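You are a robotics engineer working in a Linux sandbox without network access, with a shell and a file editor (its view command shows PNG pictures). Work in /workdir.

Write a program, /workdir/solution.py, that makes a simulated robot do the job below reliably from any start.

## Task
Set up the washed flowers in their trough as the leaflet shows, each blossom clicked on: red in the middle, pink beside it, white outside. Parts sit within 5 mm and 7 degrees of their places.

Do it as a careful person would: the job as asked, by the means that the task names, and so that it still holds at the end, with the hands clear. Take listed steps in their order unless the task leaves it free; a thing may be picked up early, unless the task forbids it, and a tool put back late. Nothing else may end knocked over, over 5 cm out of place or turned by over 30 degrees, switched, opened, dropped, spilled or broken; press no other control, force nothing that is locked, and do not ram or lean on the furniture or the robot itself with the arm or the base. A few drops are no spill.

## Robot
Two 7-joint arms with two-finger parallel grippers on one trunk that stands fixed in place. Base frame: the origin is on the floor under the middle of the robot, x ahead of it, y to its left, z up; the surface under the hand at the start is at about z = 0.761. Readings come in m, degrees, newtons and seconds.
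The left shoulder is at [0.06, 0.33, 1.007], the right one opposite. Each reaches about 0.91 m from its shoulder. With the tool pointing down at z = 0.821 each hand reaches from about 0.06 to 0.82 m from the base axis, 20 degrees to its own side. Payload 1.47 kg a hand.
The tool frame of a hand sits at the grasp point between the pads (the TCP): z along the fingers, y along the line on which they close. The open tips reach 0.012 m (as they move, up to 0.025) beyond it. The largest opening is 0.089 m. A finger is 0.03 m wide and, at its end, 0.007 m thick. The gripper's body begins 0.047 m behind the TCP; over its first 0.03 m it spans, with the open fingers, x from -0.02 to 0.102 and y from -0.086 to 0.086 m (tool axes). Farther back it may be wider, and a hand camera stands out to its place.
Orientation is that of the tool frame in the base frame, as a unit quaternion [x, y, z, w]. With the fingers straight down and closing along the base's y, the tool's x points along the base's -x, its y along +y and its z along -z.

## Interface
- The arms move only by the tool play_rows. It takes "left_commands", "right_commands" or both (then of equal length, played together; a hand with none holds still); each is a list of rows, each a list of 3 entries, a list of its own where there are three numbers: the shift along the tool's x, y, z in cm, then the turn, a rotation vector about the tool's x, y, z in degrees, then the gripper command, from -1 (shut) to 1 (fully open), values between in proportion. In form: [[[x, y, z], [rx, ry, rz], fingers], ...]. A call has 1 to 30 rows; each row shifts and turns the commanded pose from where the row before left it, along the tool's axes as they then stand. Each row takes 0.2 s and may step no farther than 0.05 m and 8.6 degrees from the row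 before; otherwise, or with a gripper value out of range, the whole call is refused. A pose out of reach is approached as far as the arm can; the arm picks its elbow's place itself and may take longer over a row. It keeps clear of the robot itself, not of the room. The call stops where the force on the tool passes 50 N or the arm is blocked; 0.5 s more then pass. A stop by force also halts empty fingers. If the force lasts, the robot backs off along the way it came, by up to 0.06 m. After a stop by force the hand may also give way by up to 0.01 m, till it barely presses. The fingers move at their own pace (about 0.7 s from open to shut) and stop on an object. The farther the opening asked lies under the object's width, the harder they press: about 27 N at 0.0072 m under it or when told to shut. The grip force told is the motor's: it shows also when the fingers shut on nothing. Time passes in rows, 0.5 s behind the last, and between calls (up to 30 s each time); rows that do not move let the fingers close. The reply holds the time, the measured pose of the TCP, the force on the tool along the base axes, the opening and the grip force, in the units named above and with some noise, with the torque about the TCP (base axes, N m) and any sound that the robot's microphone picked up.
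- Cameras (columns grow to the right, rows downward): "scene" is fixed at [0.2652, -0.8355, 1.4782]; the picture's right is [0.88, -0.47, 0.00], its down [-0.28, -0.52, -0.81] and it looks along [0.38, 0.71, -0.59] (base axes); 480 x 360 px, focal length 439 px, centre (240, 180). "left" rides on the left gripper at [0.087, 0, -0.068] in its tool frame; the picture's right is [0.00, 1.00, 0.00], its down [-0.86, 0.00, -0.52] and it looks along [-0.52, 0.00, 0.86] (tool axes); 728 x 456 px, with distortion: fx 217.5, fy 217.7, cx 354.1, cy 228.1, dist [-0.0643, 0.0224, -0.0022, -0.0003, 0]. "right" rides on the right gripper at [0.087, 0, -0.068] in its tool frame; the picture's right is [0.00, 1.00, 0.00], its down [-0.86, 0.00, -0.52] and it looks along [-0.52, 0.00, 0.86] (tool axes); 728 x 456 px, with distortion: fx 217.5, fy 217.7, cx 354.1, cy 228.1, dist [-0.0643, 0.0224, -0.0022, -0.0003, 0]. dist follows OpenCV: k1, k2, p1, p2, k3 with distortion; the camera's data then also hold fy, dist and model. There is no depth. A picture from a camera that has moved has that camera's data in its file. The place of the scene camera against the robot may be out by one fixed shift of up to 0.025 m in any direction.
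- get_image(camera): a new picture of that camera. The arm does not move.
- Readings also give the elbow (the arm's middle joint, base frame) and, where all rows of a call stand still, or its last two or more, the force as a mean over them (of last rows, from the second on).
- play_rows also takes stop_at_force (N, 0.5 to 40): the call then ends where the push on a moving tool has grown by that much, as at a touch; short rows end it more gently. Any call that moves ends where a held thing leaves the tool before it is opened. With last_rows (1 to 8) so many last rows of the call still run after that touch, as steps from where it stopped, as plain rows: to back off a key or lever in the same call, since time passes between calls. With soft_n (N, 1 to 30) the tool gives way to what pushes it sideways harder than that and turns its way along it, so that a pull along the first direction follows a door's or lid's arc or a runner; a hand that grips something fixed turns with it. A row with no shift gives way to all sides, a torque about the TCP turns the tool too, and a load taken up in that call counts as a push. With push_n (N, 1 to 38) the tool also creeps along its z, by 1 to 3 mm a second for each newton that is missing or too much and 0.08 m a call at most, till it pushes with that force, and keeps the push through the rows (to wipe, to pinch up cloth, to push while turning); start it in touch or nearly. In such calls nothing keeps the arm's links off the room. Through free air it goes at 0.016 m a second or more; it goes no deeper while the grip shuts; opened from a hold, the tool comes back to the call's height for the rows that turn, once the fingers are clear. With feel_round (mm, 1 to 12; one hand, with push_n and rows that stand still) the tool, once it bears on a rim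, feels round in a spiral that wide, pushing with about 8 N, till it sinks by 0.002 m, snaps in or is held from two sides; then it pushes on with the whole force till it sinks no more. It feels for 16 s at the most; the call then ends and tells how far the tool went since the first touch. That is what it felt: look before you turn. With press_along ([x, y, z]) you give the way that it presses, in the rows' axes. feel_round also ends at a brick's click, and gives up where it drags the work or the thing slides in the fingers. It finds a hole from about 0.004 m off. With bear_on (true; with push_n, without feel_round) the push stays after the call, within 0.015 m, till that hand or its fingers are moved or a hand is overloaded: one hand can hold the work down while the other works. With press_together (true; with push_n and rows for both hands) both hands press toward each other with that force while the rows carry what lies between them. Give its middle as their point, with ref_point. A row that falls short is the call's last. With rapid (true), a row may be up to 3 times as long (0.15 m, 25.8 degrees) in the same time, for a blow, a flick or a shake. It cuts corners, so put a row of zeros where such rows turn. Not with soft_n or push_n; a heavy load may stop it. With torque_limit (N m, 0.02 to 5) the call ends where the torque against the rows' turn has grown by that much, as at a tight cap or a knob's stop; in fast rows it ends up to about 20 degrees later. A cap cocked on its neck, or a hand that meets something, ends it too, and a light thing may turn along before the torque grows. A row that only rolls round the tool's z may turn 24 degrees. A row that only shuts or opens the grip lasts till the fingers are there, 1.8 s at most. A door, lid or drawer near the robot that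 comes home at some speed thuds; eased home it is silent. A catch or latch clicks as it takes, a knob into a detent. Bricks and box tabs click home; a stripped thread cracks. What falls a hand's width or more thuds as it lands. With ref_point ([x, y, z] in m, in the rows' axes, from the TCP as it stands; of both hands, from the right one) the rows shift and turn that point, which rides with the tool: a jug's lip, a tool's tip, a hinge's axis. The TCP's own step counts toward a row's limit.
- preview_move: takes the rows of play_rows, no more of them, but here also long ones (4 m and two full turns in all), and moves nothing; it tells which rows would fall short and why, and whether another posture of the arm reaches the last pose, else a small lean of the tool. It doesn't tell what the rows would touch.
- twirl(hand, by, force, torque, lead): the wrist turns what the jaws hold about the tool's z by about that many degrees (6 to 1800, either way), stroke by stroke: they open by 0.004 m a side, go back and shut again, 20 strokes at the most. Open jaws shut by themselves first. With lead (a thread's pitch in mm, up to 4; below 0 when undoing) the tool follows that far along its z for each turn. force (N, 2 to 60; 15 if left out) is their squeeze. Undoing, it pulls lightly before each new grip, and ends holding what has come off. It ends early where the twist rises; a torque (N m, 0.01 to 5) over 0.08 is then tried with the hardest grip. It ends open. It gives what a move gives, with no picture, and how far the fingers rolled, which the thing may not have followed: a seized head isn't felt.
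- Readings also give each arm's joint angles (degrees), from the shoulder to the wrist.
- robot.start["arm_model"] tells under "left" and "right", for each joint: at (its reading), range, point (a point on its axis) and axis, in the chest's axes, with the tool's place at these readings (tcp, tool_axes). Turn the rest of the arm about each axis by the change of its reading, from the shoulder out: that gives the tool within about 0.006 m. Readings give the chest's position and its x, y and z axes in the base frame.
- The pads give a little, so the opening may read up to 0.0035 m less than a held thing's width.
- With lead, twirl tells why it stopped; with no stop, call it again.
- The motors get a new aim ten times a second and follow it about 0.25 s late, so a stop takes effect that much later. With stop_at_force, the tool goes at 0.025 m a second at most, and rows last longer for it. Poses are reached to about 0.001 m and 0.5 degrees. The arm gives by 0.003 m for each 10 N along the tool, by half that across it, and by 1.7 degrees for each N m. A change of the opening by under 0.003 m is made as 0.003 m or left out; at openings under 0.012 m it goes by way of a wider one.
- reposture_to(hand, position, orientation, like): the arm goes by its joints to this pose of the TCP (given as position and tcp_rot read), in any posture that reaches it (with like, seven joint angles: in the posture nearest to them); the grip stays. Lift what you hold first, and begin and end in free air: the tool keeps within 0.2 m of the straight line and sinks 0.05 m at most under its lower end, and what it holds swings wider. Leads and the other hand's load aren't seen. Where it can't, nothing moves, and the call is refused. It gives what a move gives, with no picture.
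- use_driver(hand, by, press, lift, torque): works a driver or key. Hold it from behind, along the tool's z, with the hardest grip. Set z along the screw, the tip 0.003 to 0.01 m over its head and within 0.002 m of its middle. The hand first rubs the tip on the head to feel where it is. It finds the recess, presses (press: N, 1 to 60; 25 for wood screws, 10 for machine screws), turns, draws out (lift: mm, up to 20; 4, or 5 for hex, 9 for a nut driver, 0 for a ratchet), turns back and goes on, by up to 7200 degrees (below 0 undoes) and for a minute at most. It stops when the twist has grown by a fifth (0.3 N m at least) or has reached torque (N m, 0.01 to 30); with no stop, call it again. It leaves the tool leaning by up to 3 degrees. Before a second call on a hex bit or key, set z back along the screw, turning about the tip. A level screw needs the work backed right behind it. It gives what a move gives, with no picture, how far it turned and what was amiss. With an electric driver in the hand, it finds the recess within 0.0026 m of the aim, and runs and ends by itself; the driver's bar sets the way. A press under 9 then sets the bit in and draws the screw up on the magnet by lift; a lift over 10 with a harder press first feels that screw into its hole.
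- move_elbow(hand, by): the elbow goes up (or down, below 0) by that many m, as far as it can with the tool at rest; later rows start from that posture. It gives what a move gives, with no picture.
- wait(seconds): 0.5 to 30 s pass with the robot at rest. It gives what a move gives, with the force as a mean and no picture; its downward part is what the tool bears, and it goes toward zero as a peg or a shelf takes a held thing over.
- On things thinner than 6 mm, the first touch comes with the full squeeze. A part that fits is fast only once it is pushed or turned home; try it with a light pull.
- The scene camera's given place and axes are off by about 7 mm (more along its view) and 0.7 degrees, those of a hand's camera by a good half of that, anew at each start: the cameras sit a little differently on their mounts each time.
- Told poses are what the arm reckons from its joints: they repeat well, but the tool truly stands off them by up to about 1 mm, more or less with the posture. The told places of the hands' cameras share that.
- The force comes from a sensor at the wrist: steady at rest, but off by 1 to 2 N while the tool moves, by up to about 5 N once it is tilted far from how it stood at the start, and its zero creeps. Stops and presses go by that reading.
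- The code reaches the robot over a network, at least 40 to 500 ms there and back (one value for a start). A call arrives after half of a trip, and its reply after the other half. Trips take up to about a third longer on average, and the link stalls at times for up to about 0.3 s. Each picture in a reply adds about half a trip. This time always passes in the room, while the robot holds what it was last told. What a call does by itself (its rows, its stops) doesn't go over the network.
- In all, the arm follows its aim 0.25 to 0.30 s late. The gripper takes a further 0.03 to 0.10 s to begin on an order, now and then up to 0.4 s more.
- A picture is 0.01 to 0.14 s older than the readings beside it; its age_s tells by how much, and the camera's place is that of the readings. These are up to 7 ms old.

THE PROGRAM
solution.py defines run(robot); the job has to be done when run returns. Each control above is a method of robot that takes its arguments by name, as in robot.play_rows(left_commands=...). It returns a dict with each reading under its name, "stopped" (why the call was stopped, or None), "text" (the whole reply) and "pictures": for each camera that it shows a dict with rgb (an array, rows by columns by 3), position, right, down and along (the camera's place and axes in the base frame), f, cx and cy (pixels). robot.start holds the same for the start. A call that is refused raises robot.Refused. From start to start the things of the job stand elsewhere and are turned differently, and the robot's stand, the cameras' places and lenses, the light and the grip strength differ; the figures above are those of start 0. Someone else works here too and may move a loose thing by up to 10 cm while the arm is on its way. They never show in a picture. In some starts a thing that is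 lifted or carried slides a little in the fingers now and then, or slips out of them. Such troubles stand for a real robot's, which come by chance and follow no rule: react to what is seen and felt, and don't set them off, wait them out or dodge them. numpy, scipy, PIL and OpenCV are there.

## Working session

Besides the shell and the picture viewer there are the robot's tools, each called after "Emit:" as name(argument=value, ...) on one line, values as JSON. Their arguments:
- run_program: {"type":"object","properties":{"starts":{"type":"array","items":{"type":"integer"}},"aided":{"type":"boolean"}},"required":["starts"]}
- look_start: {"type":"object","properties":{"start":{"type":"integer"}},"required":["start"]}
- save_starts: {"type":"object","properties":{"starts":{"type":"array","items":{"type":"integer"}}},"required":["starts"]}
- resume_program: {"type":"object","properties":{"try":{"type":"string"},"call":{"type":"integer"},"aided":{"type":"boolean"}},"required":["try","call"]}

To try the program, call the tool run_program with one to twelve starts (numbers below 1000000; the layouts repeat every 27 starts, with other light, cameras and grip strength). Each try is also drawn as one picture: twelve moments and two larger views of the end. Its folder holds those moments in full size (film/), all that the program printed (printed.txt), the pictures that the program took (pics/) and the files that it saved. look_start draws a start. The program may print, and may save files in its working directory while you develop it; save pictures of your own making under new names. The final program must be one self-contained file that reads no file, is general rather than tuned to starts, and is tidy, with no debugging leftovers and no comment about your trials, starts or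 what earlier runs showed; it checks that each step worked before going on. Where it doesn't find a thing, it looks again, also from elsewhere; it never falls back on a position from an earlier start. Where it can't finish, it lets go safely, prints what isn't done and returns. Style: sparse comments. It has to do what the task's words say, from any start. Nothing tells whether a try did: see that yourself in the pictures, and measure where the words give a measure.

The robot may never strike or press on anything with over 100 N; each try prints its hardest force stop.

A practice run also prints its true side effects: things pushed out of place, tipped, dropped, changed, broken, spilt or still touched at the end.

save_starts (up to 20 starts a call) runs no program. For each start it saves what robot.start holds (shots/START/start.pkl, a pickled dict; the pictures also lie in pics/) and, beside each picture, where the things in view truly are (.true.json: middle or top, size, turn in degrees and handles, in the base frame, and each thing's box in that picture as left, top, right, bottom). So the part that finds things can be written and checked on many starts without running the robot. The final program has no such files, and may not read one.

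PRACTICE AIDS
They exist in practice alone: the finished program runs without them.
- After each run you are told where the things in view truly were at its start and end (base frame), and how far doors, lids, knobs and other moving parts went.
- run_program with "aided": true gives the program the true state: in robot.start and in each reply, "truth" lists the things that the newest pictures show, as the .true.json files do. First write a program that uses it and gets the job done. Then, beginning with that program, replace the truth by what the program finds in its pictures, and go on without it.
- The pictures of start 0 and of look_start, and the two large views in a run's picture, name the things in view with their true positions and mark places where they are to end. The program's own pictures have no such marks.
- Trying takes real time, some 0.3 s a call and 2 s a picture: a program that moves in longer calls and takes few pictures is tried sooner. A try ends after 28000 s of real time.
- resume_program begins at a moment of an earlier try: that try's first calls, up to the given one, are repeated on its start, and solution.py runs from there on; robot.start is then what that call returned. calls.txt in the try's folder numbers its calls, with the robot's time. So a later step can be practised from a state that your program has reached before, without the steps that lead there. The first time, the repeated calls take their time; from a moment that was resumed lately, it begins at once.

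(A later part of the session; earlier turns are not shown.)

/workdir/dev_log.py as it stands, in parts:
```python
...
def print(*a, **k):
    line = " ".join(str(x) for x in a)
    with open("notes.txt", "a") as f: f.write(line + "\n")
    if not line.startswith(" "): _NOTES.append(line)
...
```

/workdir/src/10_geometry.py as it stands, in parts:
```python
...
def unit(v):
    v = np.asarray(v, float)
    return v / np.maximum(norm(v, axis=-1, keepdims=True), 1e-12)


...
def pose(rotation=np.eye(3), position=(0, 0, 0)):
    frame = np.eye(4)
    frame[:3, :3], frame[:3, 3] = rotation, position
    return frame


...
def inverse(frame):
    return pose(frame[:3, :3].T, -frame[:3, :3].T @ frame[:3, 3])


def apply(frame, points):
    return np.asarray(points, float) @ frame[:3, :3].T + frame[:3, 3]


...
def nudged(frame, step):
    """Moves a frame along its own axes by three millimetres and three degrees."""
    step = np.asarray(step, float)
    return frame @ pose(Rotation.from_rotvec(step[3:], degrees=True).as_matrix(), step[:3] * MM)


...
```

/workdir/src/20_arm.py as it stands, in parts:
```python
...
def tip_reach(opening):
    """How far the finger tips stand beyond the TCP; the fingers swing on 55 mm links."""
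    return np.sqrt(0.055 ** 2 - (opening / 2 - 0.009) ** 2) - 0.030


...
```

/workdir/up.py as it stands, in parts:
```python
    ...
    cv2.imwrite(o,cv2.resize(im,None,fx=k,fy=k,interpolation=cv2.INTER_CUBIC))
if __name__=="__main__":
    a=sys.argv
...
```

Emit:
run_program(starts=[1,3,6,7,8,10,15,16,18,23,24,26], aided=true)

```text
start 1: the program ran to its end; ended at 59 s after 42 calls; force stops 0; side effects: none; picture: runs/006_start1/film.png
truly, at the start (base frame, m): stem holder middle [0.44, 0.22, 0.805], turned 121.0 degrees; leafy stem middle [0.498, 0.442, 0.779], turned 9.0 degrees; leafy stem middle [0.364, 0.403, 0.778], turned 150.0 degrees; leafy stem middle [0.434, 0.068, 0.78], turned -35.0 degrees; leafy stem middle [0.397, 0.484, 0.779], turned 100.0 degrees; leafy stem middle [0.57, 0.27, 0.786], turned -126.0 degrees; white blossom middle [0.497, -0.122, 0.786], turned 122.0 degrees; pink blossom middle [0.393, -0.046, 0.786], turned 136.0 degrees; red blossom middle [0.55, -0.221, 0.786], turned -2.0 degrees; pink blossom middle [0.524, -0.016, 0.786], turned -87.0 degrees; white blossom middle [0.428, -0.152, 0.786], turned 18.0 degrees; flower board middle [0.496, 0.128, 0.778], turned -83.0 degrees; flower trough middle [0.556, 0.135, 0.789], turned -83.0 degrees; flower leaflet middle [0.807, -0.207, 0.892], turned -86.0 degrees; microfibre cloth middle [0.782, 0.21, 0.773], its own corners [[0.719, 0.266, 0.767], [0.717, 0.257, 0.773], [0.71, 0.254, 0.779], [0.724, 0.267, 0.784]], 28% lying open
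truly, at the end (base frame, m): stem holder middle [0.44, 0.22, 0.805], turned 121.0 degrees; leafy stem middle [0.498, 0.442, 0.779], turned 9.0 degrees; leafy stem middle [0.364, 0.403, 0.778], turned 150.0 degrees; leafy stem middle [0.434, 0.068, 0.78], turned -35.0 degrees; leafy stem middle [0.397, 0.484, 0.779], turned 100.0 degrees; leafy stem middle [0.57, 0.27, 0.786], turned -126.0 degrees; white blossom middle [0.497, -0.122, 0.786], turned 122.0 degrees; pink blossom middle [0.393, -0.046, 0.786], turned 136.0 degrees; red blossom middle [0.55, -0.221, 0.786], turned -2.0 degrees; pink blossom middle [0.524, -0.016, 0.786], turned -87.0 degrees; white blossom middle [0.428, -0.152, 0.786], turned 18.0 degrees; flower leaflet middle [0.807, -0.207, 0.892], turned -86.0 degrees; flower board middle [0.496, 0.128, 0.778], turned -83.0 degrees; flower trough middle [0.556, 0.135, 0.789], turned -83.0 degrees; microfibre cloth middle [0.782, 0.21, 0.773], its own corners [[0.719, 0.266, 0.767], [0.717, 0.257, 0.773], [0.71, 0.254, 0.779], [0.724, 0.267, 0.784]], 28% lying open

real 89 cpu 1 views 20

start 3: the program ran to its end; ended at 70 s after 41 calls; force stops 0; side effects: none; picture: runs/006_start3/film.png
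truly, at the start (base frame, m): stem holder middle [0.517, -0.022, 0.803], turned -116.0 degrees; leafy stem middle [0.527, 0.243, 0.794], turned -112.0 degrees; leafy stem middle [0.506, 0.158, 0.777], turned 108.0 degrees; leafy stem middle [0.67, 0.158, 0.775], turned -95.0 degrees; leafy stem middle [0.508, 0.201, 0.778], turned -35.0 degrees; leafy stem middle [0.485, 0.294, 0.778], turned -5.0 degrees; white blossom middle [0.615, -0.257, 0.784], turned -91.0 degrees; pink blossom middle [0.439, -0.191, 0.784], turned 139.0 degrees; red blossom middle [0.638, -0.357, 0.784], turned 1.0 degrees; pink blossom middle [0.551, -0.149, 0.784], turned -178.0 degrees; white blossom middle [0.524, -0.295, 0.784], turned -91.0 degrees; flower board middle [0.556, -0.005, 0.776], turned -91.0 degrees; flower trough middle [0.616, -0.007, 0.787], turned -91.0 degrees; microfibre cloth middle [0.85, 0.036, 0.771], its own corners [[0.796, 0.101, 0.765], [0.793, 0.092, 0.771], [0.785, 0.09, 0.777], [0.801, 0.101, 0.782]], 28% lying open
truly, at the end (base frame, m): stem holder middle [0.517, -0.022, 0.803], turned -116.0 degrees; leafy stem middle [0.527, 0.243, 0.794], turned -112.0 degrees; leafy stem middle [0.506, 0.158, 0.777], turned 108.0 degrees; leafy stem middle [0.67, 0.158, 0.775], turned -95.0 degrees; leafy stem middle [0.508, 0.201, 0.778], turned -35.0 degrees; leafy stem middle [0.485, 0.294, 0.778], turned -5.0 degrees; white blossom middle [0.615, -0.257, 0.784], turned -91.0 degrees; pink blossom middle [0.439, -0.191, 0.784], turned 139.0 degrees; red blossom middle [0.638, -0.357, 0.784], turned 1.0 degrees; pink blossom middle [0.551, -0.149, 0.784], turned -178.0 degrees; white blossom middle [0.524, -0.295, 0.784], turned -91.0 degrees; flower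 trough middle [0.616, -0.007, 0.787], turned -91.0 degrees; flower board middle [0.556, -0.005, 0.776], turned -91.0 degrees; flower leaflet middle [0.891, -0.375, 0.89], turned -100.0 degrees

real 98 cpu 1 views 20

start 6: the program ran to its end; ended at 56 s after 42 calls; force stops 0; side effects: none; picture: runs/006_start6/film.png
truly, at the start (base frame, m): stem holder middle [0.497, 0.059, 0.805], turned 86.0 degrees; leafy stem middle [0.643, 0.198, 0.78], turned -144.0 degrees; leafy stem middle [0.513, 0.249, 0.78], turned -113.0 degrees; leafy stem middle [0.731, 0.254, 0.775], turned -65.0 degrees; leafy stem middle [0.627, 0.256, 0.799], turned -63.0 degrees; leafy stem middle [0.54, 0.35, 0.78], turned -17.0 degrees; white blossom middle [0.566, -0.133, 0.786], turned 36.0 degrees; pink blossom middle [0.463, -0.121, 0.786], turned 9.0 degrees; red blossom middle [0.577, -0.295, 0.786], turned -136.0 degrees; pink blossom middle [0.643, -0.073, 0.786], turned 95.0 degrees; white blossom middle [0.465, -0.244, 0.786], turned 122.0 degrees; flower board middle [0.58, 0.062, 0.778], turned -93.0 degrees; flower trough middle [0.64, 0.06, 0.79], turned -93.0 degrees
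truly, at the end (base frame, m): stem holder middle [0.497, 0.059, 0.805], turned 86.0 degrees; leafy stem middle [0.643, 0.198, 0.78], turned -144.0 degrees; leafy stem middle [0.513, 0.249, 0.78], turned -113.0 degrees; leafy stem middle [0.731, 0.254, 0.775], turned -65.0 degrees; leafy stem middle [0.627, 0.256, 0.799], turned -63.0 degrees; leafy stem middle [0.54, 0.35, 0.78], turned -17.0 degrees; white blossom middle [0.566, -0.133, 0.786], turned 36.0 degrees; pink blossom middle [0.463, -0.121, 0.786], turned 9.0 degrees; red blossom middle [0.577, -0.295, 0.786], turned -136.0 degrees; pink blossom middle [0.643, -0.073, 0.786], turned 95.0 degrees; white blossom middle [0.465, -0.244, 0.786], turned 122.0 degrees; flower leaflet middle [0.816, -0.322, 0.892], turned -90.0 degrees; flower trough middle [0.64, 0.06, 0.79], turned -93.0 degrees; flower board middle [0.58, 0.062, 0.778], turned -93.0 degrees

real 91 cpu 1 views 20

start 7: the program ran to its end; ended at 61 s after 42 calls; force stops 0; side effects: none; picture: runs/006_start7/film.png
truly, at the start (base frame, m): stem holder middle [0.446, 0.214, 0.798], turned 7.0 degrees; leafy stem middle [0.405, 0.32, 0.772], turned -39.0 degrees; leafy stem middle [0.621, 0.312, 0.768], turned 166.0 degrees; leafy stem middle [0.469, 0.249, 0.774], turned 83.0 degrees; leafy stem middle [0.446, 0.383, 0.773], turned 133.0 degrees; leafy stem middle [0.459, 0.128, 0.772], turned -180.0 degrees; white blossom middle [0.561, -0.172, 0.779], turned -89.0 degrees; pink blossom middle [0.407, -0.122, 0.779], turned 103.0 degrees; red blossom middle [0.567, -0.295, 0.779], turned -11.0 degrees; pink blossom middle [0.537, -0.1, 0.779], turned 32.0 degrees; white blossom middle [0.416, -0.193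, 0.779], turned -177.0 degrees; flower trough middle [0.55, 0.078, 0.782], turned -89.0 degrees; flower board middle [0.49, 0.076, 0.771], turned -89.0 degrees; flower leaflet middle [0.782, -0.272, 0.884], turned -92.0 degrees
truly, at the end (base frame, m): stem holder middle [0.446, 0.214, 0.798], turned 7.0 degrees; leafy stem middle [0.405, 0.32, 0.772], turned -39.0 degrees; leafy stem middle [0.621, 0.312, 0.768], turned 166.0 degrees; leafy stem middle [0.469, 0.249, 0.774], turned 83.0 degrees; leafy stem middle [0.446, 0.383, 0.773], turned 133.0 degrees; leafy stem middle [0.459, 0.128, 0.772], turned -180.0 degrees; white blossom middle [0.561, -0.172, 0.779], turned -89.0 degrees; pink blossom middle [0.407, -0.122, 0.779], turned 103.0 degrees; red blossom middle [0.567, -0.295, 0.779], turned -11.0 degrees; pink blossom middle [0.537, -0.1, 0.779], turned 32.0 degrees; white blossom middle [0.416, -0.193, 0.779], turned -177.0 degrees; flower leaflet middle [0.782, -0.272, 0.884], turned -92.0 degrees; flower board middle [0.49, 0.076, 0.771], turned -89.0 degrees; flower trough middle [0.55, 0.078, 0.782], turned -89.0 degrees

real 90 cpu 1 views 20

start 8: the program ran to its end; ended at 66 s after 42 calls; force stops 0; side effects: none; picture: runs/006_start8/film.png
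truly, at the start (base frame, m): stem holder middle [0.538, 0.002, 0.805], turned 96.0 degrees; leafy stem middle [0.66, 0.232, 0.778], turned -42.0 degrees; leafy stem middle [0.453, 0.291, 0.774], turned 61.0 degrees; leafy stem middle [0.493, 0.351, 0.779], turned 13.0 degrees; leafy stem middle [0.687, 0.383, 0.779], turned 179.0 degrees; leafy stem middle [0.477, 0.19, 0.778], turned -121.0 degrees; white blossom middle [0.629, -0.201, 0.786], turned -174.0 degrees; pink blossom middle [0.566, -0.147, 0.786], turned 91.0 degrees; red blossom middle [0.621, -0.289, 0.786], turned 81.0 degrees; pink blossom middle [0.671, -0.129, 0.786], turned -139.0 degrees; white blossom middle [0.449, -0.235, 0.786], turned 67.0 degrees; flower board middle [0.56, 0.06, 0.778], turned -92.0 degrees; flower trough middle [0.62, 0.058, 0.789], turned -92.0 degrees
truly, at the end (base frame, m): stem holder middle [0.538, 0.002, 0.805], turned 96.0 degrees; leafy stem middle [0.66, 0.232, 0.778], turned -42.0 degrees; leafy stem middle [0.453, 0.291, 0.774], turned 61.0 degrees; leafy stem middle [0.493, 0.351, 0.779], turned 13.0 degrees; leafy stem middle [0.687, 0.383, 0.779], turned 179.0 degrees; leafy stem middle [0.477, 0.19, 0.778], turned -121.0 degrees; white blossom middle [0.629, -0.201, 0.786], turned -174.0 degrees; pink blossom middle [0.566, -0.147, 0.786], turned 91.0 degrees; red blossom middle [0.621, -0.289, 0.786], turned 81.0 degrees; pink blossom middle [0.671, -0.129, 0.786], turned -139.0 degrees; white blossom middle [0.449, -0.235, 0.786], turned 67.0 degrees; flower trough middle [0.62, 0.058, 0.789], turned -92.0 degrees; flower board middle [0.56, 0.06, 0.778], turned -92.0 degrees; flower leaflet middle [0.885, -0.303, 0.891], turned -91.0 degrees

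real 95 cpu 1 views 20

start 10: the program ran to its end; ended at 64 s after 45 calls; force stops 0; side effects: none; picture: runs/006_start10/film.png
truly, at the start (base frame, m): stem holder middle [0.593, -0.079, 0.811], turned -92.0 degrees; leafy stem middle [0.753, 0.297, 0.781], turned 44.0 degrees; leafy stem middle [0.771, 0.152, 0.783], turned -170.0 degrees; leafy stem middle [0.697, 0.05, 0.786], turned 116.0 degrees; leafy stem middle [0.638, 0.275, 0.783], turned -38.0 degrees; leafy stem middle [0.585, 0.071, 0.786], turned -118.0 degrees; white blossom middle [0.743, -0.325, 0.792], turned 127.0 degrees; pink blossom middle [0.629, -0.299, 0.792], turned 113.0 degrees; red blossom middle [0.701, -0.459, 0.792], turned 79.0 degrees; pink blossom middle [0.709, -0.231, 0.792], turned 94.0 degrees; white blossom middle [0.612, -0.41, 0.792], turned 81.0 degrees; tall wardrobe door middle [0.745, 0.772, 1.026], turned to 0.0 degrees (shut 0.0, open 100.0); flower board middle [0.643, -0.081, 0.784], turned -92.0 degrees; flower trough middle [0.703, -0.083, 0.795], turned -92.0 degrees
truly, at the end (base frame, m): stem holder middle [0.593, -0.079, 0.811], turned -92.0 degrees; leafy stem middle [0.753, 0.297, 0.781], turned 44.0 degrees; leafy stem middle [0.771, 0.152, 0.783], turned -170.0 degrees; leafy stem middle [0.697, 0.05, 0.786], turned 116.0 degrees; leafy stem middle [0.638, 0.275, 0.783], turned -38.0 degrees; leafy stem middle [0.585, 0.071, 0.786], turned -118.0 degrees; white blossom middle [0.743, -0.325, 0.792], turned 127.0 degrees; pink blossom middle [0.629, -0.299, 0.792], turned 113.0 degrees; red blossom middle [0.701, -0.459, 0.792], turned 79.0 degrees; pink blossom middle [0.709, -0.231, 0.792], turned 94.0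 degrees; white blossom middle [0.612, -0.41, 0.792], turned 81.0 degrees; flower trough middle [0.703, -0.083, 0.795], turned -92.0 degrees; flower leaflet middle [0.952, -0.454, 0.898], turned -92.0 degrees; flower board middle [0.643, -0.081, 0.784], turned -92.0 degrees
truly, parts that move: tall wardrobe door turns from 0 (shut) to 100 (open) degrees: 0 at the start, 0 to 0 on the way, 0 at the end

real 89 cpu 1 views 20

start 15: the program ran to its end; ended at 67 s after 42 calls; force stops 0; side effects: none; picture: runs/006_start15/film.png
truly, at the start (base frame, m): stem holder middle [0.602, -0.111, 0.814], turned -93.0 degrees; leafy stem middle [0.817, 0.235, 0.783], turned 39.0 degrees; leafy stem middle [0.574, 0.072, 0.788], turned -55.0 degrees; leafy stem middle [0.813, 0.109, 0.781], turned -155.0 degrees; leafy stem middle [0.628, 0.132, 0.805], turned 49.0 degrees; leafy stem middle [0.588, 0.173, 0.788], turned 123.0 degrees; white blossom middle [0.704, -0.367, 0.795], turned -93.0 degrees; pink blossom middle [0.532, -0.3, 0.795], turned -154.0 degrees; red blossom middle [0.718, -0.476, 0.795], turned -146.0 degrees; pink blossom middle [0.683, -0.251, 0.795], turned 159.0 degrees; white blossom middle [0.543, -0.379, 0.795], turned -25.0 degrees; tall wardrobe door middle [0.762, 0.738, 1.029], turned to 0.0 degrees (shut 0.0, open 100.0)
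truly, at the end (base frame, m): stem holder middle [0.602, -0.111, 0.814], turned -93.0 degrees; leafy stem middle [0.817, 0.235, 0.783], turned 39.0 degrees; leafy stem middle [0.574, 0.072, 0.788], turned -55.0 degrees; leafy stem middle [0.813, 0.109, 0.781], turned -155.0 degrees; leafy stem middle [0.628, 0.132, 0.805], turned 49.0 degrees; leafy stem middle [0.588, 0.173, 0.788], turned 123.0 degrees; white blossom middle [0.704, -0.367, 0.795], turned -93.0 degrees; pink blossom middle [0.532, -0.3, 0.795], turned -154.0 degrees; red blossom middle [0.718, -0.476, 0.795], turned -146.0 degrees; pink blossom middle [0.683, -0.251, 0.795], turned 159.0 degrees; white blossom middle [0.543, -0.379, 0.795], turned -25.0 degrees; flower leaflet middle [0.902, -0.479, 0.901], turned -92.0 degrees; flower trough middle [0.712, -0.117, 0.799], turned -93.0 degrees; flower board middle [0.652, -0.114, 0.787], turned -93.0 degrees
truly, parts that move: tall wardrobe door turns from 0 (shut) to 100 (open) degrees: 0 at the start, 0 to 0 on the way, 0 at the end
SETBACK the left arm has no clear way
real 91 cpu 1 views 19

start 16: the program ran to its end; ended at 75 s after 44 calls; force stops 0; side effects: none; picture: runs/006_start16/film.png
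truly, at the start (base frame, m): stem holder middle [0.577, -0.044, 0.802], turned 52.0 degrees; leafy stem middle [0.73, 0.064, 0.774], turned -78.0 degrees; leafy stem middle [0.536, 0.17, 0.777], turned 158.0 degrees; leafy stem middle [0.551, 0.07, 0.776], turned -84.0 degrees; leafy stem middle [0.587, 0.211, 0.777], turned 137.0 degrees; leafy stem middle [0.677, 0.115, 0.795], turned -77.0 degrees; white blossom middle [0.69, -0.353, 0.783], turned -90.0 degrees; pink blossom middle [0.611, -0.357, 0.783], turned 97.0 degrees; red blossom middle [0.657, -0.458, 0.783], turned -104.0 degrees; pink blossom middle [0.634, -0.292, 0.783], turned 92.0 degrees; white blossom middle [0.517, -0.392, 0.783], turned -35.0 degrees; flower board middle [0.627, -0.103, 0.775], turned -90.0 degrees; flower trough middle [0.687, -0.103, 0.787], turned -90.0 degrees
truly, at the end (base frame, m): stem holder middle [0.577, -0.044, 0.802], turned 52.0 degrees; leafy stem middle [0.73, 0.064, 0.774], turned -78.0 degrees; leafy stem middle [0.536, 0.17, 0.777], turned 158.0 degrees; leafy stem middle [0.551, 0.07, 0.776], turned -84.0 degrees; leafy stem middle [0.587, 0.211, 0.777], turned 137.0 degrees; leafy stem middle [0.677, 0.115, 0.795], turned -77.0 degrees; white blossom middle [0.69, -0.353, 0.783], turned -90.0 degrees; pink blossom middle [0.611, -0.357, 0.783], turned 97.0 degrees; red blossom middle [0.657, -0.458, 0.783], turned -104.0 degrees; pink blossom middle [0.634, -0.292, 0.783], turned 92.0 degrees; white blossom middle [0.517, -0.392, 0.783], turned -35.0 degrees; flower leaflet middle [0.885, -0.47, 0.889], turned -93.0 degrees; flower trough middle [0.687, -0.103, 0.787], turned -90.0 degrees; flower board middle [0.627, -0.103, 0.775], turned -90.0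 degrees

real 95 cpu 1 views 20

start 18: the program ran to its end; ended at 62 s after 42 calls; force stops 0; side effects: none; picture: runs/006_start18/film.png
truly, at the start (base frame, m): stem holder middle [0.633, 0.005, 0.815], turned -89.0 degrees; leafy stem middle [0.556, 0.119, 0.789], turned -18.0 degrees; leafy stem middle [0.657, 0.14, 0.792], turned -177.0 degrees; leafy stem middle [0.614, 0.364, 0.786], turned -162.0 degrees; leafy stem middle [0.529, -0.016, 0.784], turned -64.0 degrees; leafy stem middle [0.59, 0.19, 0.789], turned 22.0 degrees; white blossom middle [0.727, -0.256, 0.796], turned 172.0 degrees; pink blossom middle [0.568, -0.254, 0.796], turned -148.0 degrees; red blossom middle [0.788, -0.335, 0.796], turned 72.0 degrees; pink blossom middle [0.726, -0.149, 0.796], turned -27.0 degrees; white blossom middle [0.649, -0.333, 0.796], turned -148.0 degrees; flower board middle [0.645, -0.001, 0.788], turned -84.0 degrees; flower trough middle [0.704, 0.006, 0.799], turned -84.0 degrees
truly, at the end (base frame, m): stem holder middle [0.633, 0.005, 0.815], turned -89.0 degrees; leafy stem middle [0.556, 0.119, 0.789], turned -18.0 degrees; leafy stem middle [0.657, 0.14, 0.792], turned -177.0 degrees; leafy stem middle [0.614, 0.364, 0.786], turned -162.0 degrees; leafy stem middle [0.529, -0.016, 0.784], turned -64.0 degrees; leafy stem middle [0.59, 0.19, 0.789], turned 22.0 degrees; white blossom middle [0.727, -0.256, 0.796], turned 172.0 degrees; pink blossom middle [0.568, -0.254, 0.796], turned -148.0 degrees; red blossom middle [0.788, -0.335, 0.796], turned 72.0 degrees; pink blossom middle [0.726, -0.149, 0.796], turned -27.0 degrees; white blossom middle [0.649, -0.333, 0.796], turned -148.0 degrees; flower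 leaflet middle [0.97, -0.325, 0.901], turned -85.0 degrees; flower trough middle [0.704, 0.006, 0.799], turned -84.0 degrees; flower board middle [0.645, -0.001, 0.788], turned -84.0 degrees

real 84 cpu 1 views 20

start 23: the program ran to its end; ended at 76 s after 42 calls; force stops 0; side effects: none; picture: runs/006_start23/film.png
truly, at the start (base frame, m): stem holder middle [0.467, -0.033, 0.814], turned -115.0 degrees; leafy stem middle [0.48, 0.352, 0.793], turned -18.0 degrees; leafy stem middle [0.484, 0.139, 0.789], turned 114.0 degrees; leafy stem middle [0.588, 0.199, 0.788], turned 97.0 degrees; leafy stem middle [0.41, 0.254, 0.787], turned 122.0 degrees; leafy stem middle [0.447, 0.36, 0.789], turned -98.0 degrees; white blossom middle [0.586, -0.264, 0.795], turned 21.0 degrees; pink blossom middle [0.506, -0.177, 0.795], turned -87.0 degrees; red blossom middle [0.657, -0.358, 0.785], turned 106.0 degrees; pink blossom middle [0.607, -0.101, 0.795], turned -126.0 degrees; white blossom middle [0.501, -0.301, 0.795], turned -107.0 degrees; flower board middle [0.52, 0.034, 0.787], turned -87.0 degrees; flower trough middle [0.58, 0.037, 0.799], turned -87.0 degrees
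truly, at the end (base frame, m): stem holder middle [0.467, -0.033, 0.814], turned -115.0 degrees; leafy stem middle [0.48, 0.352, 0.793], turned -18.0 degrees; leafy stem middle [0.484, 0.139, 0.789], turned 114.0 degrees; leafy stem middle [0.588, 0.199, 0.788], turned 97.0 degrees; leafy stem middle [0.41, 0.254, 0.787], turned 122.0 degrees; leafy stem middle [0.447, 0.36, 0.789], turned -98.0 degrees; white blossom middle [0.586, -0.264, 0.795], turned 21.0 degrees; pink blossom middle [0.506, -0.177, 0.795], turned -87.0 degrees; red blossom middle [0.657, -0.358, 0.785], turned 106.0 degrees; pink blossom middle [0.607, -0.101, 0.795], turned -126.0 degrees; white blossom middle [0.501, -0.301, 0.795], turned -107.0 degrees; flower trough middle [0.58, 0.037, 0.799], turned -87.0 degrees; flower leaflet middle [0.859, -0.307, 0.901], turned -93.0 degrees; flower board middle [0.52, 0.034, 0.787], turned -87.0 degrees

real 97 cpu 1 views 20

start 24: the program ran to its end; ended at 74 s after 41 calls; force stops 0; side effects: none; picture: runs/006_start24/film.png
truly, at the start (base frame, m): stem holder middle [0.481, 0.083, 0.802], turned -55.0 degrees; leafy stem middle [0.588, 0.19, 0.777], turned 96.0 degrees; leafy stem middle [0.593, 0.251, 0.794], turned -97.0 degrees; leafy stem middle [0.686, 0.385, 0.771], turned 27.0 degrees; leafy stem middle [0.429, 0.266, 0.77], turned -71.0 degrees; leafy stem middle [0.471, 0.389, 0.775], turned -157.0 degrees; white blossom middle [0.644, -0.192, 0.783], turned -86.0 degrees; pink blossom middle [0.58, -0.244, 0.783], turned 141.0 degrees; red blossom middle [0.631, -0.331, 0.775], turned -150.0 degrees; pink blossom middle [0.653, -0.094, 0.783], turned 179.0 degrees; white blossom middle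 [0.467, -0.278, 0.783], turned 148.0 degrees; flower board middle [0.561, 0.053, 0.775], turned -86.0 degrees; flower trough middle [0.621, 0.057, 0.786], turned -86.0 degrees
truly, at the end (base frame, m): stem holder middle [0.481, 0.083, 0.802], turned -55.0 degrees; leafy stem middle [0.588, 0.19, 0.777], turned 96.0 degrees; leafy stem middle [0.593, 0.251, 0.794], turned -97.0 degrees; leafy stem middle [0.686, 0.385, 0.771], turned 27.0 degrees; leafy stem middle [0.429, 0.266, 0.77], turned -71.0 degrees; leafy stem middle [0.471, 0.389, 0.775], turned -157.0 degrees; white blossom middle [0.644, -0.192, 0.783], turned -86.0 degrees; pink blossom middle [0.58, -0.244, 0.783], turned 141.0 degrees; red blossom middle [0.631, -0.331, 0.775], turned -150.0 degrees; pink blossom middle [0.653, -0.094, 0.783], turned 179.0 degrees; white blossom middle [0.467, -0.278, 0.783], turned 148.0 degrees; flower leaflet middle [0.899, -0.29, 0.889], turned -90.0 degrees; flower trough middle [0.621, 0.057, 0.786], turned -86.0 degrees; flower board middle [0.561, 0.053, 0.775], turned -86.0 degrees

real 97 cpu 1 views 20

start 26: the program ran to its end; ended at 66 s after 42 calls; force stops 0; side effects: none; picture: runs/006_start26/film.png
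truly, at the start (base frame, m): stem holder middle [0.45, -0.1, 0.813], turned -107.0 degrees; leafy stem middle [0.443, 0.251, 0.787], turned 130.0 degrees; leafy stem middle [0.45, 0.08, 0.788], turned 140.0 degrees; leafy stem middle [0.632, 0.102, 0.785], turned -76.0 degrees; leafy stem middle [0.589, 0.287, 0.855], turned 130.0 degrees; leafy stem middle [0.408, 0.133, 0.782], turned -78.0 degrees; white blossom middle [0.638, -0.335, 0.794], turned 66.0 degrees; pink blossom middle [0.429, -0.285, 0.794], turned 131.0 degrees; red blossom middle [0.599, -0.417, 0.794], turned -170.0 degrees; pink blossom middle [0.549, -0.24, 0.794], turned 108.0 degrees; white blossom middle [0.522, -0.386, 0.794], turned -50.0 degrees; flower board middle [0.529, -0.066, 0.786], turned -87.0 degrees; flower trough middle [0.589, -0.063, 0.797], turned -87.0 degrees; microfibre cloth middle [0.818, -0.002, 0.781], its own corners [[0.759, 0.059, 0.775], [0.757, 0.049, 0.781], [0.749, 0.047, 0.787], [0.764, 0.059, 0.792]], 28% lying open
truly, at the end (base frame, m): stem holder middle [0.45, -0.1, 0.813], turned -107.0 degrees; leafy stem middle [0.443, 0.251, 0.787], turned 130.0 degrees; leafy stem middle [0.45, 0.08, 0.788], turned 140.0 degrees; leafy stem middle [0.632, 0.102, 0.785], turned -76.0 degrees; leafy stem middle [0.589, 0.287, 0.855], turned 130.0 degrees; leafy stem middle [0.408, 0.133, 0.782], turned -78.0 degrees; white blossom middle [0.638, -0.335, 0.794], turned 66.0 degrees; pink blossom middle [0.429, -0.285, 0.794], turned 131.0 degrees; red blossom middle [0.599, -0.417, 0.794], turned -170.0 degrees; pink blossom middle [0.549, -0.24, 0.794], turned 108.0 degrees; white blossom middle [0.522, -0.386, 0.794], turned -50.0 degrees; flower trough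 middle [0.589, -0.063, 0.797], turned -87.0 degrees; flower leaflet middle [0.869, -0.407, 0.9], turned -85.0 degrees; flower board middle [0.529, -0.066, 0.786], turned -87.0 degrees

real 99 cpu 1 views 20
```

```bash
cd /workdir; cat > mont.py <<'E'
import cv2,numpy as np,pickle,sys,glob
def load(d): return pickle.load(open(f'/workdir/runs/{d}/log.pkl','rb'))
def grid(ims,n,f='/workdir/v/a.png'):
    h=max(i.shape[0] for i in ims);w=max(i.shape[1] for i in ims)
    ims=[cv2.copyMakeBorder(i if i.ndim==3 else cv2.cvtColor(i,cv2.COLOR_GRAY2BGR),0,h-i.shape[0],0,w-i.shape[1],0) for i in ims]
    while len(ims)%n: ims.append(ims[0]*0)
    cv2.imwrite(f,np.vstack([np.hstack(ims[i:i+n]) for i in range(0,len(ims),n)]))
def lab(im,t):
    im=np.ascontiguousarray(im);cv2.putText(im,str(t),(4,16),0,.55,(0,0,0),3);cv2.putText(im,str(t),(4,16),0,.55,(0,255,255),1);return im
if __name__=='__main__':
    L=load(sys.argv[1]);idx=[int(x) for x in sys.argv[2:]]
    grid([lab(L[i]['pic']['rgb'][:380,:,::-1],f"{i} {L[i]['side']} {L[i]['tag'][0]}") for i in idx],2 if len(idx)<=6 else 3)
E
python3 - <<'E'
from mont import *
grid([lab(load(f'006_start{s}')[10]['pic']['rgb'][:300,40:680,::-1],s) for s in [1, 3, 6, 7, 8, 10, 15, 16, 18, 23, 24, 26]],3)
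E
```

```text
(no output)
```

View /workdir/v/a.png

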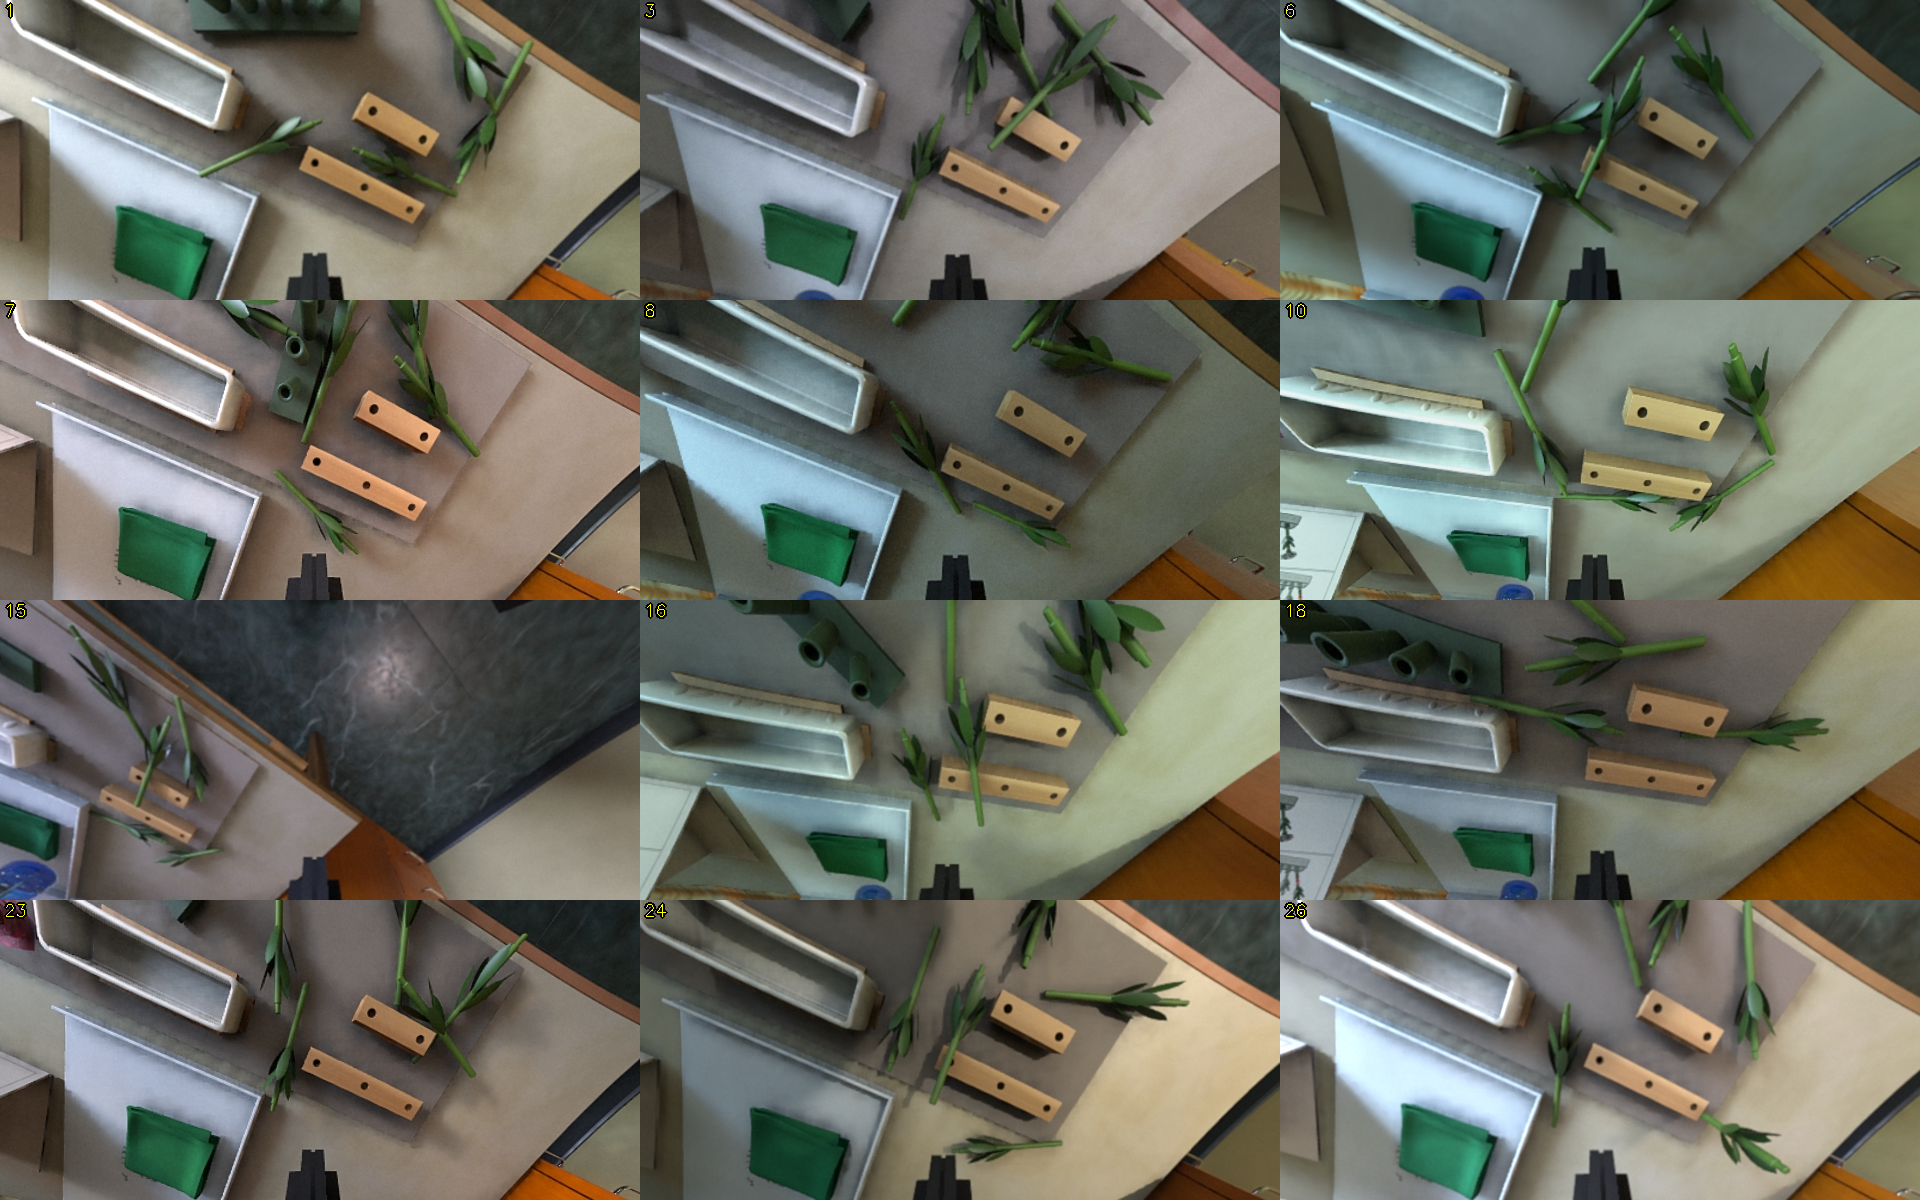

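```bash
cd /workdir; cat > src/30_view.py <<'E'
# ---------------------------------------------------------------- pictures

class View:
    """One picture of a hand camera."""

    def __init__(self, picture, arm):
        self.arm, self.tool, self.opening = arm, arm.frame, arm.width
        self.rgb = picture["rgb"].astype(np.float32)
        axes = np.column_stack([picture["right"], picture["down"], picture["along"]])
        self.told = pose(Rotation.from_matrix(axes).as_matrix(), picture["position"])
        self.focal = np.array([picture["f"], picture.get("fy", picture["f"])])
        self.centre = np.array([picture["cx"], picture["cy"]]) - 0.5
        self.distortion = np.array(picture.get("dist", np.zeros(5)), float)

    @property
    def frame(self):
        return self.told @ self.arm.lens_fix

    @property
    def position(self):
        return self.frame[:3, 3]

    def project(self, points):
        local = apply(inverse(self.frame), points)
        x, y = np.moveaxis(np.clip(local[..., :2] / np.maximum(local[..., 2:], 1e-6), -3, 3), -1, 0)
        k1, k2, p1, p2, k3 = self.distortion
        r = x * x + y * y
        gain = 1 + r * (k1 + r * (k2 + r * k3))
        bent = np.stack([x * gain + 2 * p1 * x * y + p2 * (r + 2 * x * x),
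                         y * gain + 2 * p2 * x * y + p1 * (r + 2 * y * y)], -1)
        return np.where(r[..., None] < 4.5, bent * self.focal + self.centre, -1e3)

    def bearings(self, pixels):
        flat = (np.asarray(pixels, float).reshape(-1, 1, 2) - self.centre) / self.focal
        flat = cv2.undistortPoints(flat, np.eye(3), self.distortion)[:, 0]
        return unit(np.column_stack([flat, np.ones(len(flat))]))

    def rays(self, pixels):
        return self.bearings(pixels) @ self.frame[:3, :3].T
E
cat > off.py <<'E'
import glob,pickle,sys,time
from mont import *
for f in sorted(glob.glob('/workdir/src/*.py')): exec(compile(open(f).read(),f,'exec'))
np.set_printoptions(suppress=True,precision=2,linewidth=170)
class FakeArm(Arm):
    def __init__(s,side): s.side=side;s.lens_fix=np.eye(4);s.load=np.zeros((0,4));s.tint=np.ones(3,np.float32)
def views(d,usefix=True):
    arms={s:FakeArm(s) for s in('left','right')};V=[]
    for e in load(d):
        a=arms[e['side']];a.readings=e['readings']
        if usefix: a.lens_fix=e['fix']
        if 'tint' in e: a.tint=e['tint']
        v=View(e['pic'],a);v.truth=e['truth'];v.tag=e['tag'];v.rd=e['readings'];v.extra=e.get('extra');V.append(v)
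    return V
def truths(V):
    return list({(t['name'],tuple(t['centre'])):t for v in V for t in v.truth}.values())
RUNS=['005_start0','005_start4']+[f'006_start{s}' for s in [1,3,6,7,8,10,16,18,23,24,26]]
E
cat > t_ba.py <<'E'
from off import *
def ba(V,intr=False):
    sift=cv2.SIFT_create(1500,contrastThreshold=.012);F=[]
    for v in V:
        g=cv2.cvtColor(v.rgb.astype(np.uint8),cv2.COLOR_RGB2GRAY);m=np.full(g.shape,255,np.uint8);m[340:]=0;m[240:,150 if v.opening>.03 else 290:560 if v.opening>.03 else 420]=0
        k,d=sift.detectAndCompute(g,m);F.append((np.array([p.pt for p in k])-.25,d))
    M=[]
    for i,j in combinations(range(len(V)),2):
        mm=[(a.queryIdx,a.trainIdx) for a,b in cv2.BFMatcher().knnMatch(F[i][1],F[j][1],k=2) if a.distance<.8*b.distance]
        if len(mm)<5: continue
        mm=np.array(mm);M.append((i,j,V[i].bearings(F[i][0][mm[:,0]]),V[j].bearings(F[j][0][mm[:,1]])))
    def res(p):
        fix=nudged(np.eye(4),p[:6]);out=[]
        for i,j,a,b in M:
            if intr: a=unit(a*[1,1,1+p[6]/100]);b=unit(b*[1,1,1+p[6]/100])
            A,B=V[i].told@fix,V[j].told@fix;a=a@A[:3,:3].T;b=b@B[:3,:3].T;t=unit(B[:3,3]-A[:3,3])
            na,nb=np.cross(t,a),np.cross(t,b)
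            out.append(218*(na*b).sum(1)/np.sqrt((na**2).sum(1)+(nb**2).sum(1)))
        return np.concatenate(out)
    p=np.zeros(7 if intr else 6)
    for gate,fs in((8,2),(2,.4)):
        ok=abs(res(p))<gate
        p=least_squares(lambda p:res(p)[ok],p,loss='cauchy',f_scale=fs).x
    return p,ok.sum(),np.median(abs(res(p)[ok]))
if __name__=='__main__':
  out={}
  for d in RUNS:
    V=views(d)
    for side in('left','right'):
        W=[v for i,v in enumerate(V) if v.arm.side==side and i not in(2,3,12,13)]
        p,n,e=ba(W);out[d,side]=p
        print(d,side,p,n,round(e,2),ba(W,True)[0][[2,6]],(inverse(W[1].tool)@W[1].told)[:3,3]*1000)
  pickle.dump(out,open('ba.pkl','wb'))
E
python3 t_ba.py
```

```text
005_start0 left [ 1.16  1.97 -7.09 -0.32  0.4   0.28] 971 0.26 [-7.23  0.06] [ 86.49   0.43 -67.92]
005_start0 right [-0.28  1.33 -0.67 -0.04 -0.18 -0.19] 629 0.33 [-1.06  0.15] [ 85.56   0.36 -66.94]
005_start4 left [-1.73  0.85 -5.27 -0.   -0.51 -0.44] 1046 0.24 [-4.32 -0.48] [ 86.59   0.5  -68.26]
005_start4 right [-1.69  0.74 -2.58 -0.07  0.37 -0.07] 539 0.19 [-3.23  0.26] [ 85.71   0.25 -66.74]
006_start1 left [-0.24  1.6   1.48  0.18 -0.29  0.1 ] 917 0.36 [-0.32  0.56] [ 87.02   0.61 -67.99]
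006_start1 right [ 0.14 -1.52  4.61  0.11  0.4   0.07] 793 0.22 [4.02 0.19] [ 85.65   0.24 -66.7 ]
006_start3 left [-2.65  0.96  4.07  0.06  0.25  0.41] 874 0.26 [3.56 0.18] [ 86.71   0.73 -67.94]
006_start3 right [ 6.71  0.42 -7.68 -0.38 -0.26 -0.03] 432 0.43 [-4.74 -1.1 ] [ 85.74   0.39 -66.16]
006_start6 left [-0.28  5.1  -8.73  0.13  0.02 -0.21] 974 0.35 [-9.53  0.24] [ 86.67   0.58 -67.91]
006_start6 right [-0.07  1.29 -1.24  0.44 -0.61 -0.06] 712 0.3 [ 1.17 -0.85] [ 85.62   0.42 -67.06]
006_start7 left [-0.3   1.49  1.07  0.16 -0.1   0.17] 847 0.27 [ 1.26 -0.09] [ 86.69   0.02 -67.7 ]
006_start7 right [ 0.4  -0.33 -6.17 -0.28  0.04 -0.67] 807 0.23 [-11.16   1.17] [ 85.55   0.45 -66.92]
006_start8 left [-2.44  0.88  8.95 -0.01  0.52 -0.01] 752 0.37 [7.13 0.45] [ 86.61   0.67 -67.76]
006_start8 right [ 0.53 -0.48  2.65 -0.47  0.22 -0.07] 571 0.28 [2.26 0.12] [ 85.62   0.13 -66.85]
006_start10 left [-0.81  1.71  3.38  0.12 -0.15 -0.04] 926 0.22 [1.25 0.6 ] [ 86.57   0.8  -67.86]
006_start10 right [  2.25  -1.18 -12.25  -0.35  -0.05  -0.06] 482 0.32 [-12.11  -0.04] [ 85.25   0.39 -66.  ]
006_start16 left [ 3.45 -3.6   2.27  0.15 -0.11 -0.08] 806 0.27 [1.82 0.18] [ 86.66   0.46 -67.99]
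006_start16 right [-0.35 -1.41  5.69  0.36  0.31  0.28] 604 0.2 [ 6.39 -0.24] [ 85.72   0.55 -66.84]
006_start18 left [-4.06  0.53  0.82 -0.67 -0.3  -0.06] 839 0.27 [0.18 0.24] [ 86.56   0.48 -68.1 ]
006_start18 right [-1.33  4.4  -6.52  0.05 -0.28 -0.15] 645 0.23 [-8.67  0.76] [ 85.47   0.19 -66.85]
006_start23 left [  0.69   1.75 -12.78   0.02  -0.26   0.09] 858 0.32 [-10.43  -0.6 ] [ 84.59   0.43 -65.21]
006_start23 right [  0.77   2.92 -10.91   0.2   -0.09  -0.06] 625 0.27 [-9.38 -0.56] [ 85.71   0.53 -66.96]
006_start24 left [4.67 0.88 4.46 0.31 0.05 0.35] 882 0.23 [4.29 0.05] [ 86.47   0.38 -68.4 ]
006_start24 right [ 0.02  1.97 -0.87  0.46 -0.3   0.45] 399 0.32 [-1.79  0.3 ] [ 85.55   0.69 -66.45]
006_start26 left [-4.62  3.71  0.6   0.1   0.13 -0.1 ] 1040 0.25 [-0.02  0.2 ] [ 86.67   0.55 -67.82]
006_start26 right [-0.74 -2.84  3.44 -0.32  0.18  0.27] 485 0.29 [ 3.49 -0.04] [ 86.    -0.11 -66.68]
```

```bash
cd /workdir; cat >> off.py <<'E'
def zoom(v,box,k,gamma=.7):
    im=v.rgb[box[1]:box[3],box[0]:box[2],::-1]
    im=cv2.resize((255*(np.clip(im,0,255)/255)**gamma).astype(np.uint8),None,fx=k,fy=k,interpolation=cv2.INTER_CUBIC)
    def draw(P,c=(0,0,255),line=False,r=1):
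        uv=(v.project(np.asarray(P).reshape(-1,3))-box[:2]+.5)*k-.5
        if line: cv2.polylines(im,[(uv*16).astype(np.int32)],False,c,1,cv2.LINE_AA,4)
        else:
            for p in uv: cv2.circle(im,(int(p[0]*16),int(p[1]*16)),16*r,c,-1,cv2.LINE_AA,4)
    return im,draw
def around(v,P,w,h,k,gamma=.7):
    u=v.project(np.asarray(P));x=int(np.clip(u[0]-w//2,0,728-w));y=int(np.clip(u[1]-h//2,0,456-h))
    return zoom(v,(x,y,x+w,y+h),k,gamma)
E
python3 - <<'E'
from off import *
BA=pickle.load(open('ba.pkl','rb'));ims=[]
for d in ['006_start23','006_start8']:
  V=views(d)
  for i in (2,3,4):
    v=V[i];v.arm.lens_fix=nudged(np.eye(4),BA[d,'left'])
    im,draw=zoom(v,(170,230,330,390) if i==2 else (275,230,435,390),4,.5)
    w=v.opening/2;t=tip_reach(v.opening)
    for s in(-1,1):
        draw([(.016,s*w,t-.04),(.016,s*w,t),(-.016,s*w,t),(-.016,s*w,t-.04)],line=True)
        draw([(.016,s*w,t),(.016,s*(w+.006),t),(.016,s*(w+.006),t-.04)],(0,255,0),line=True)
    ims.append(im)
grid(ims,3)
E
```

```text
(no output)
```

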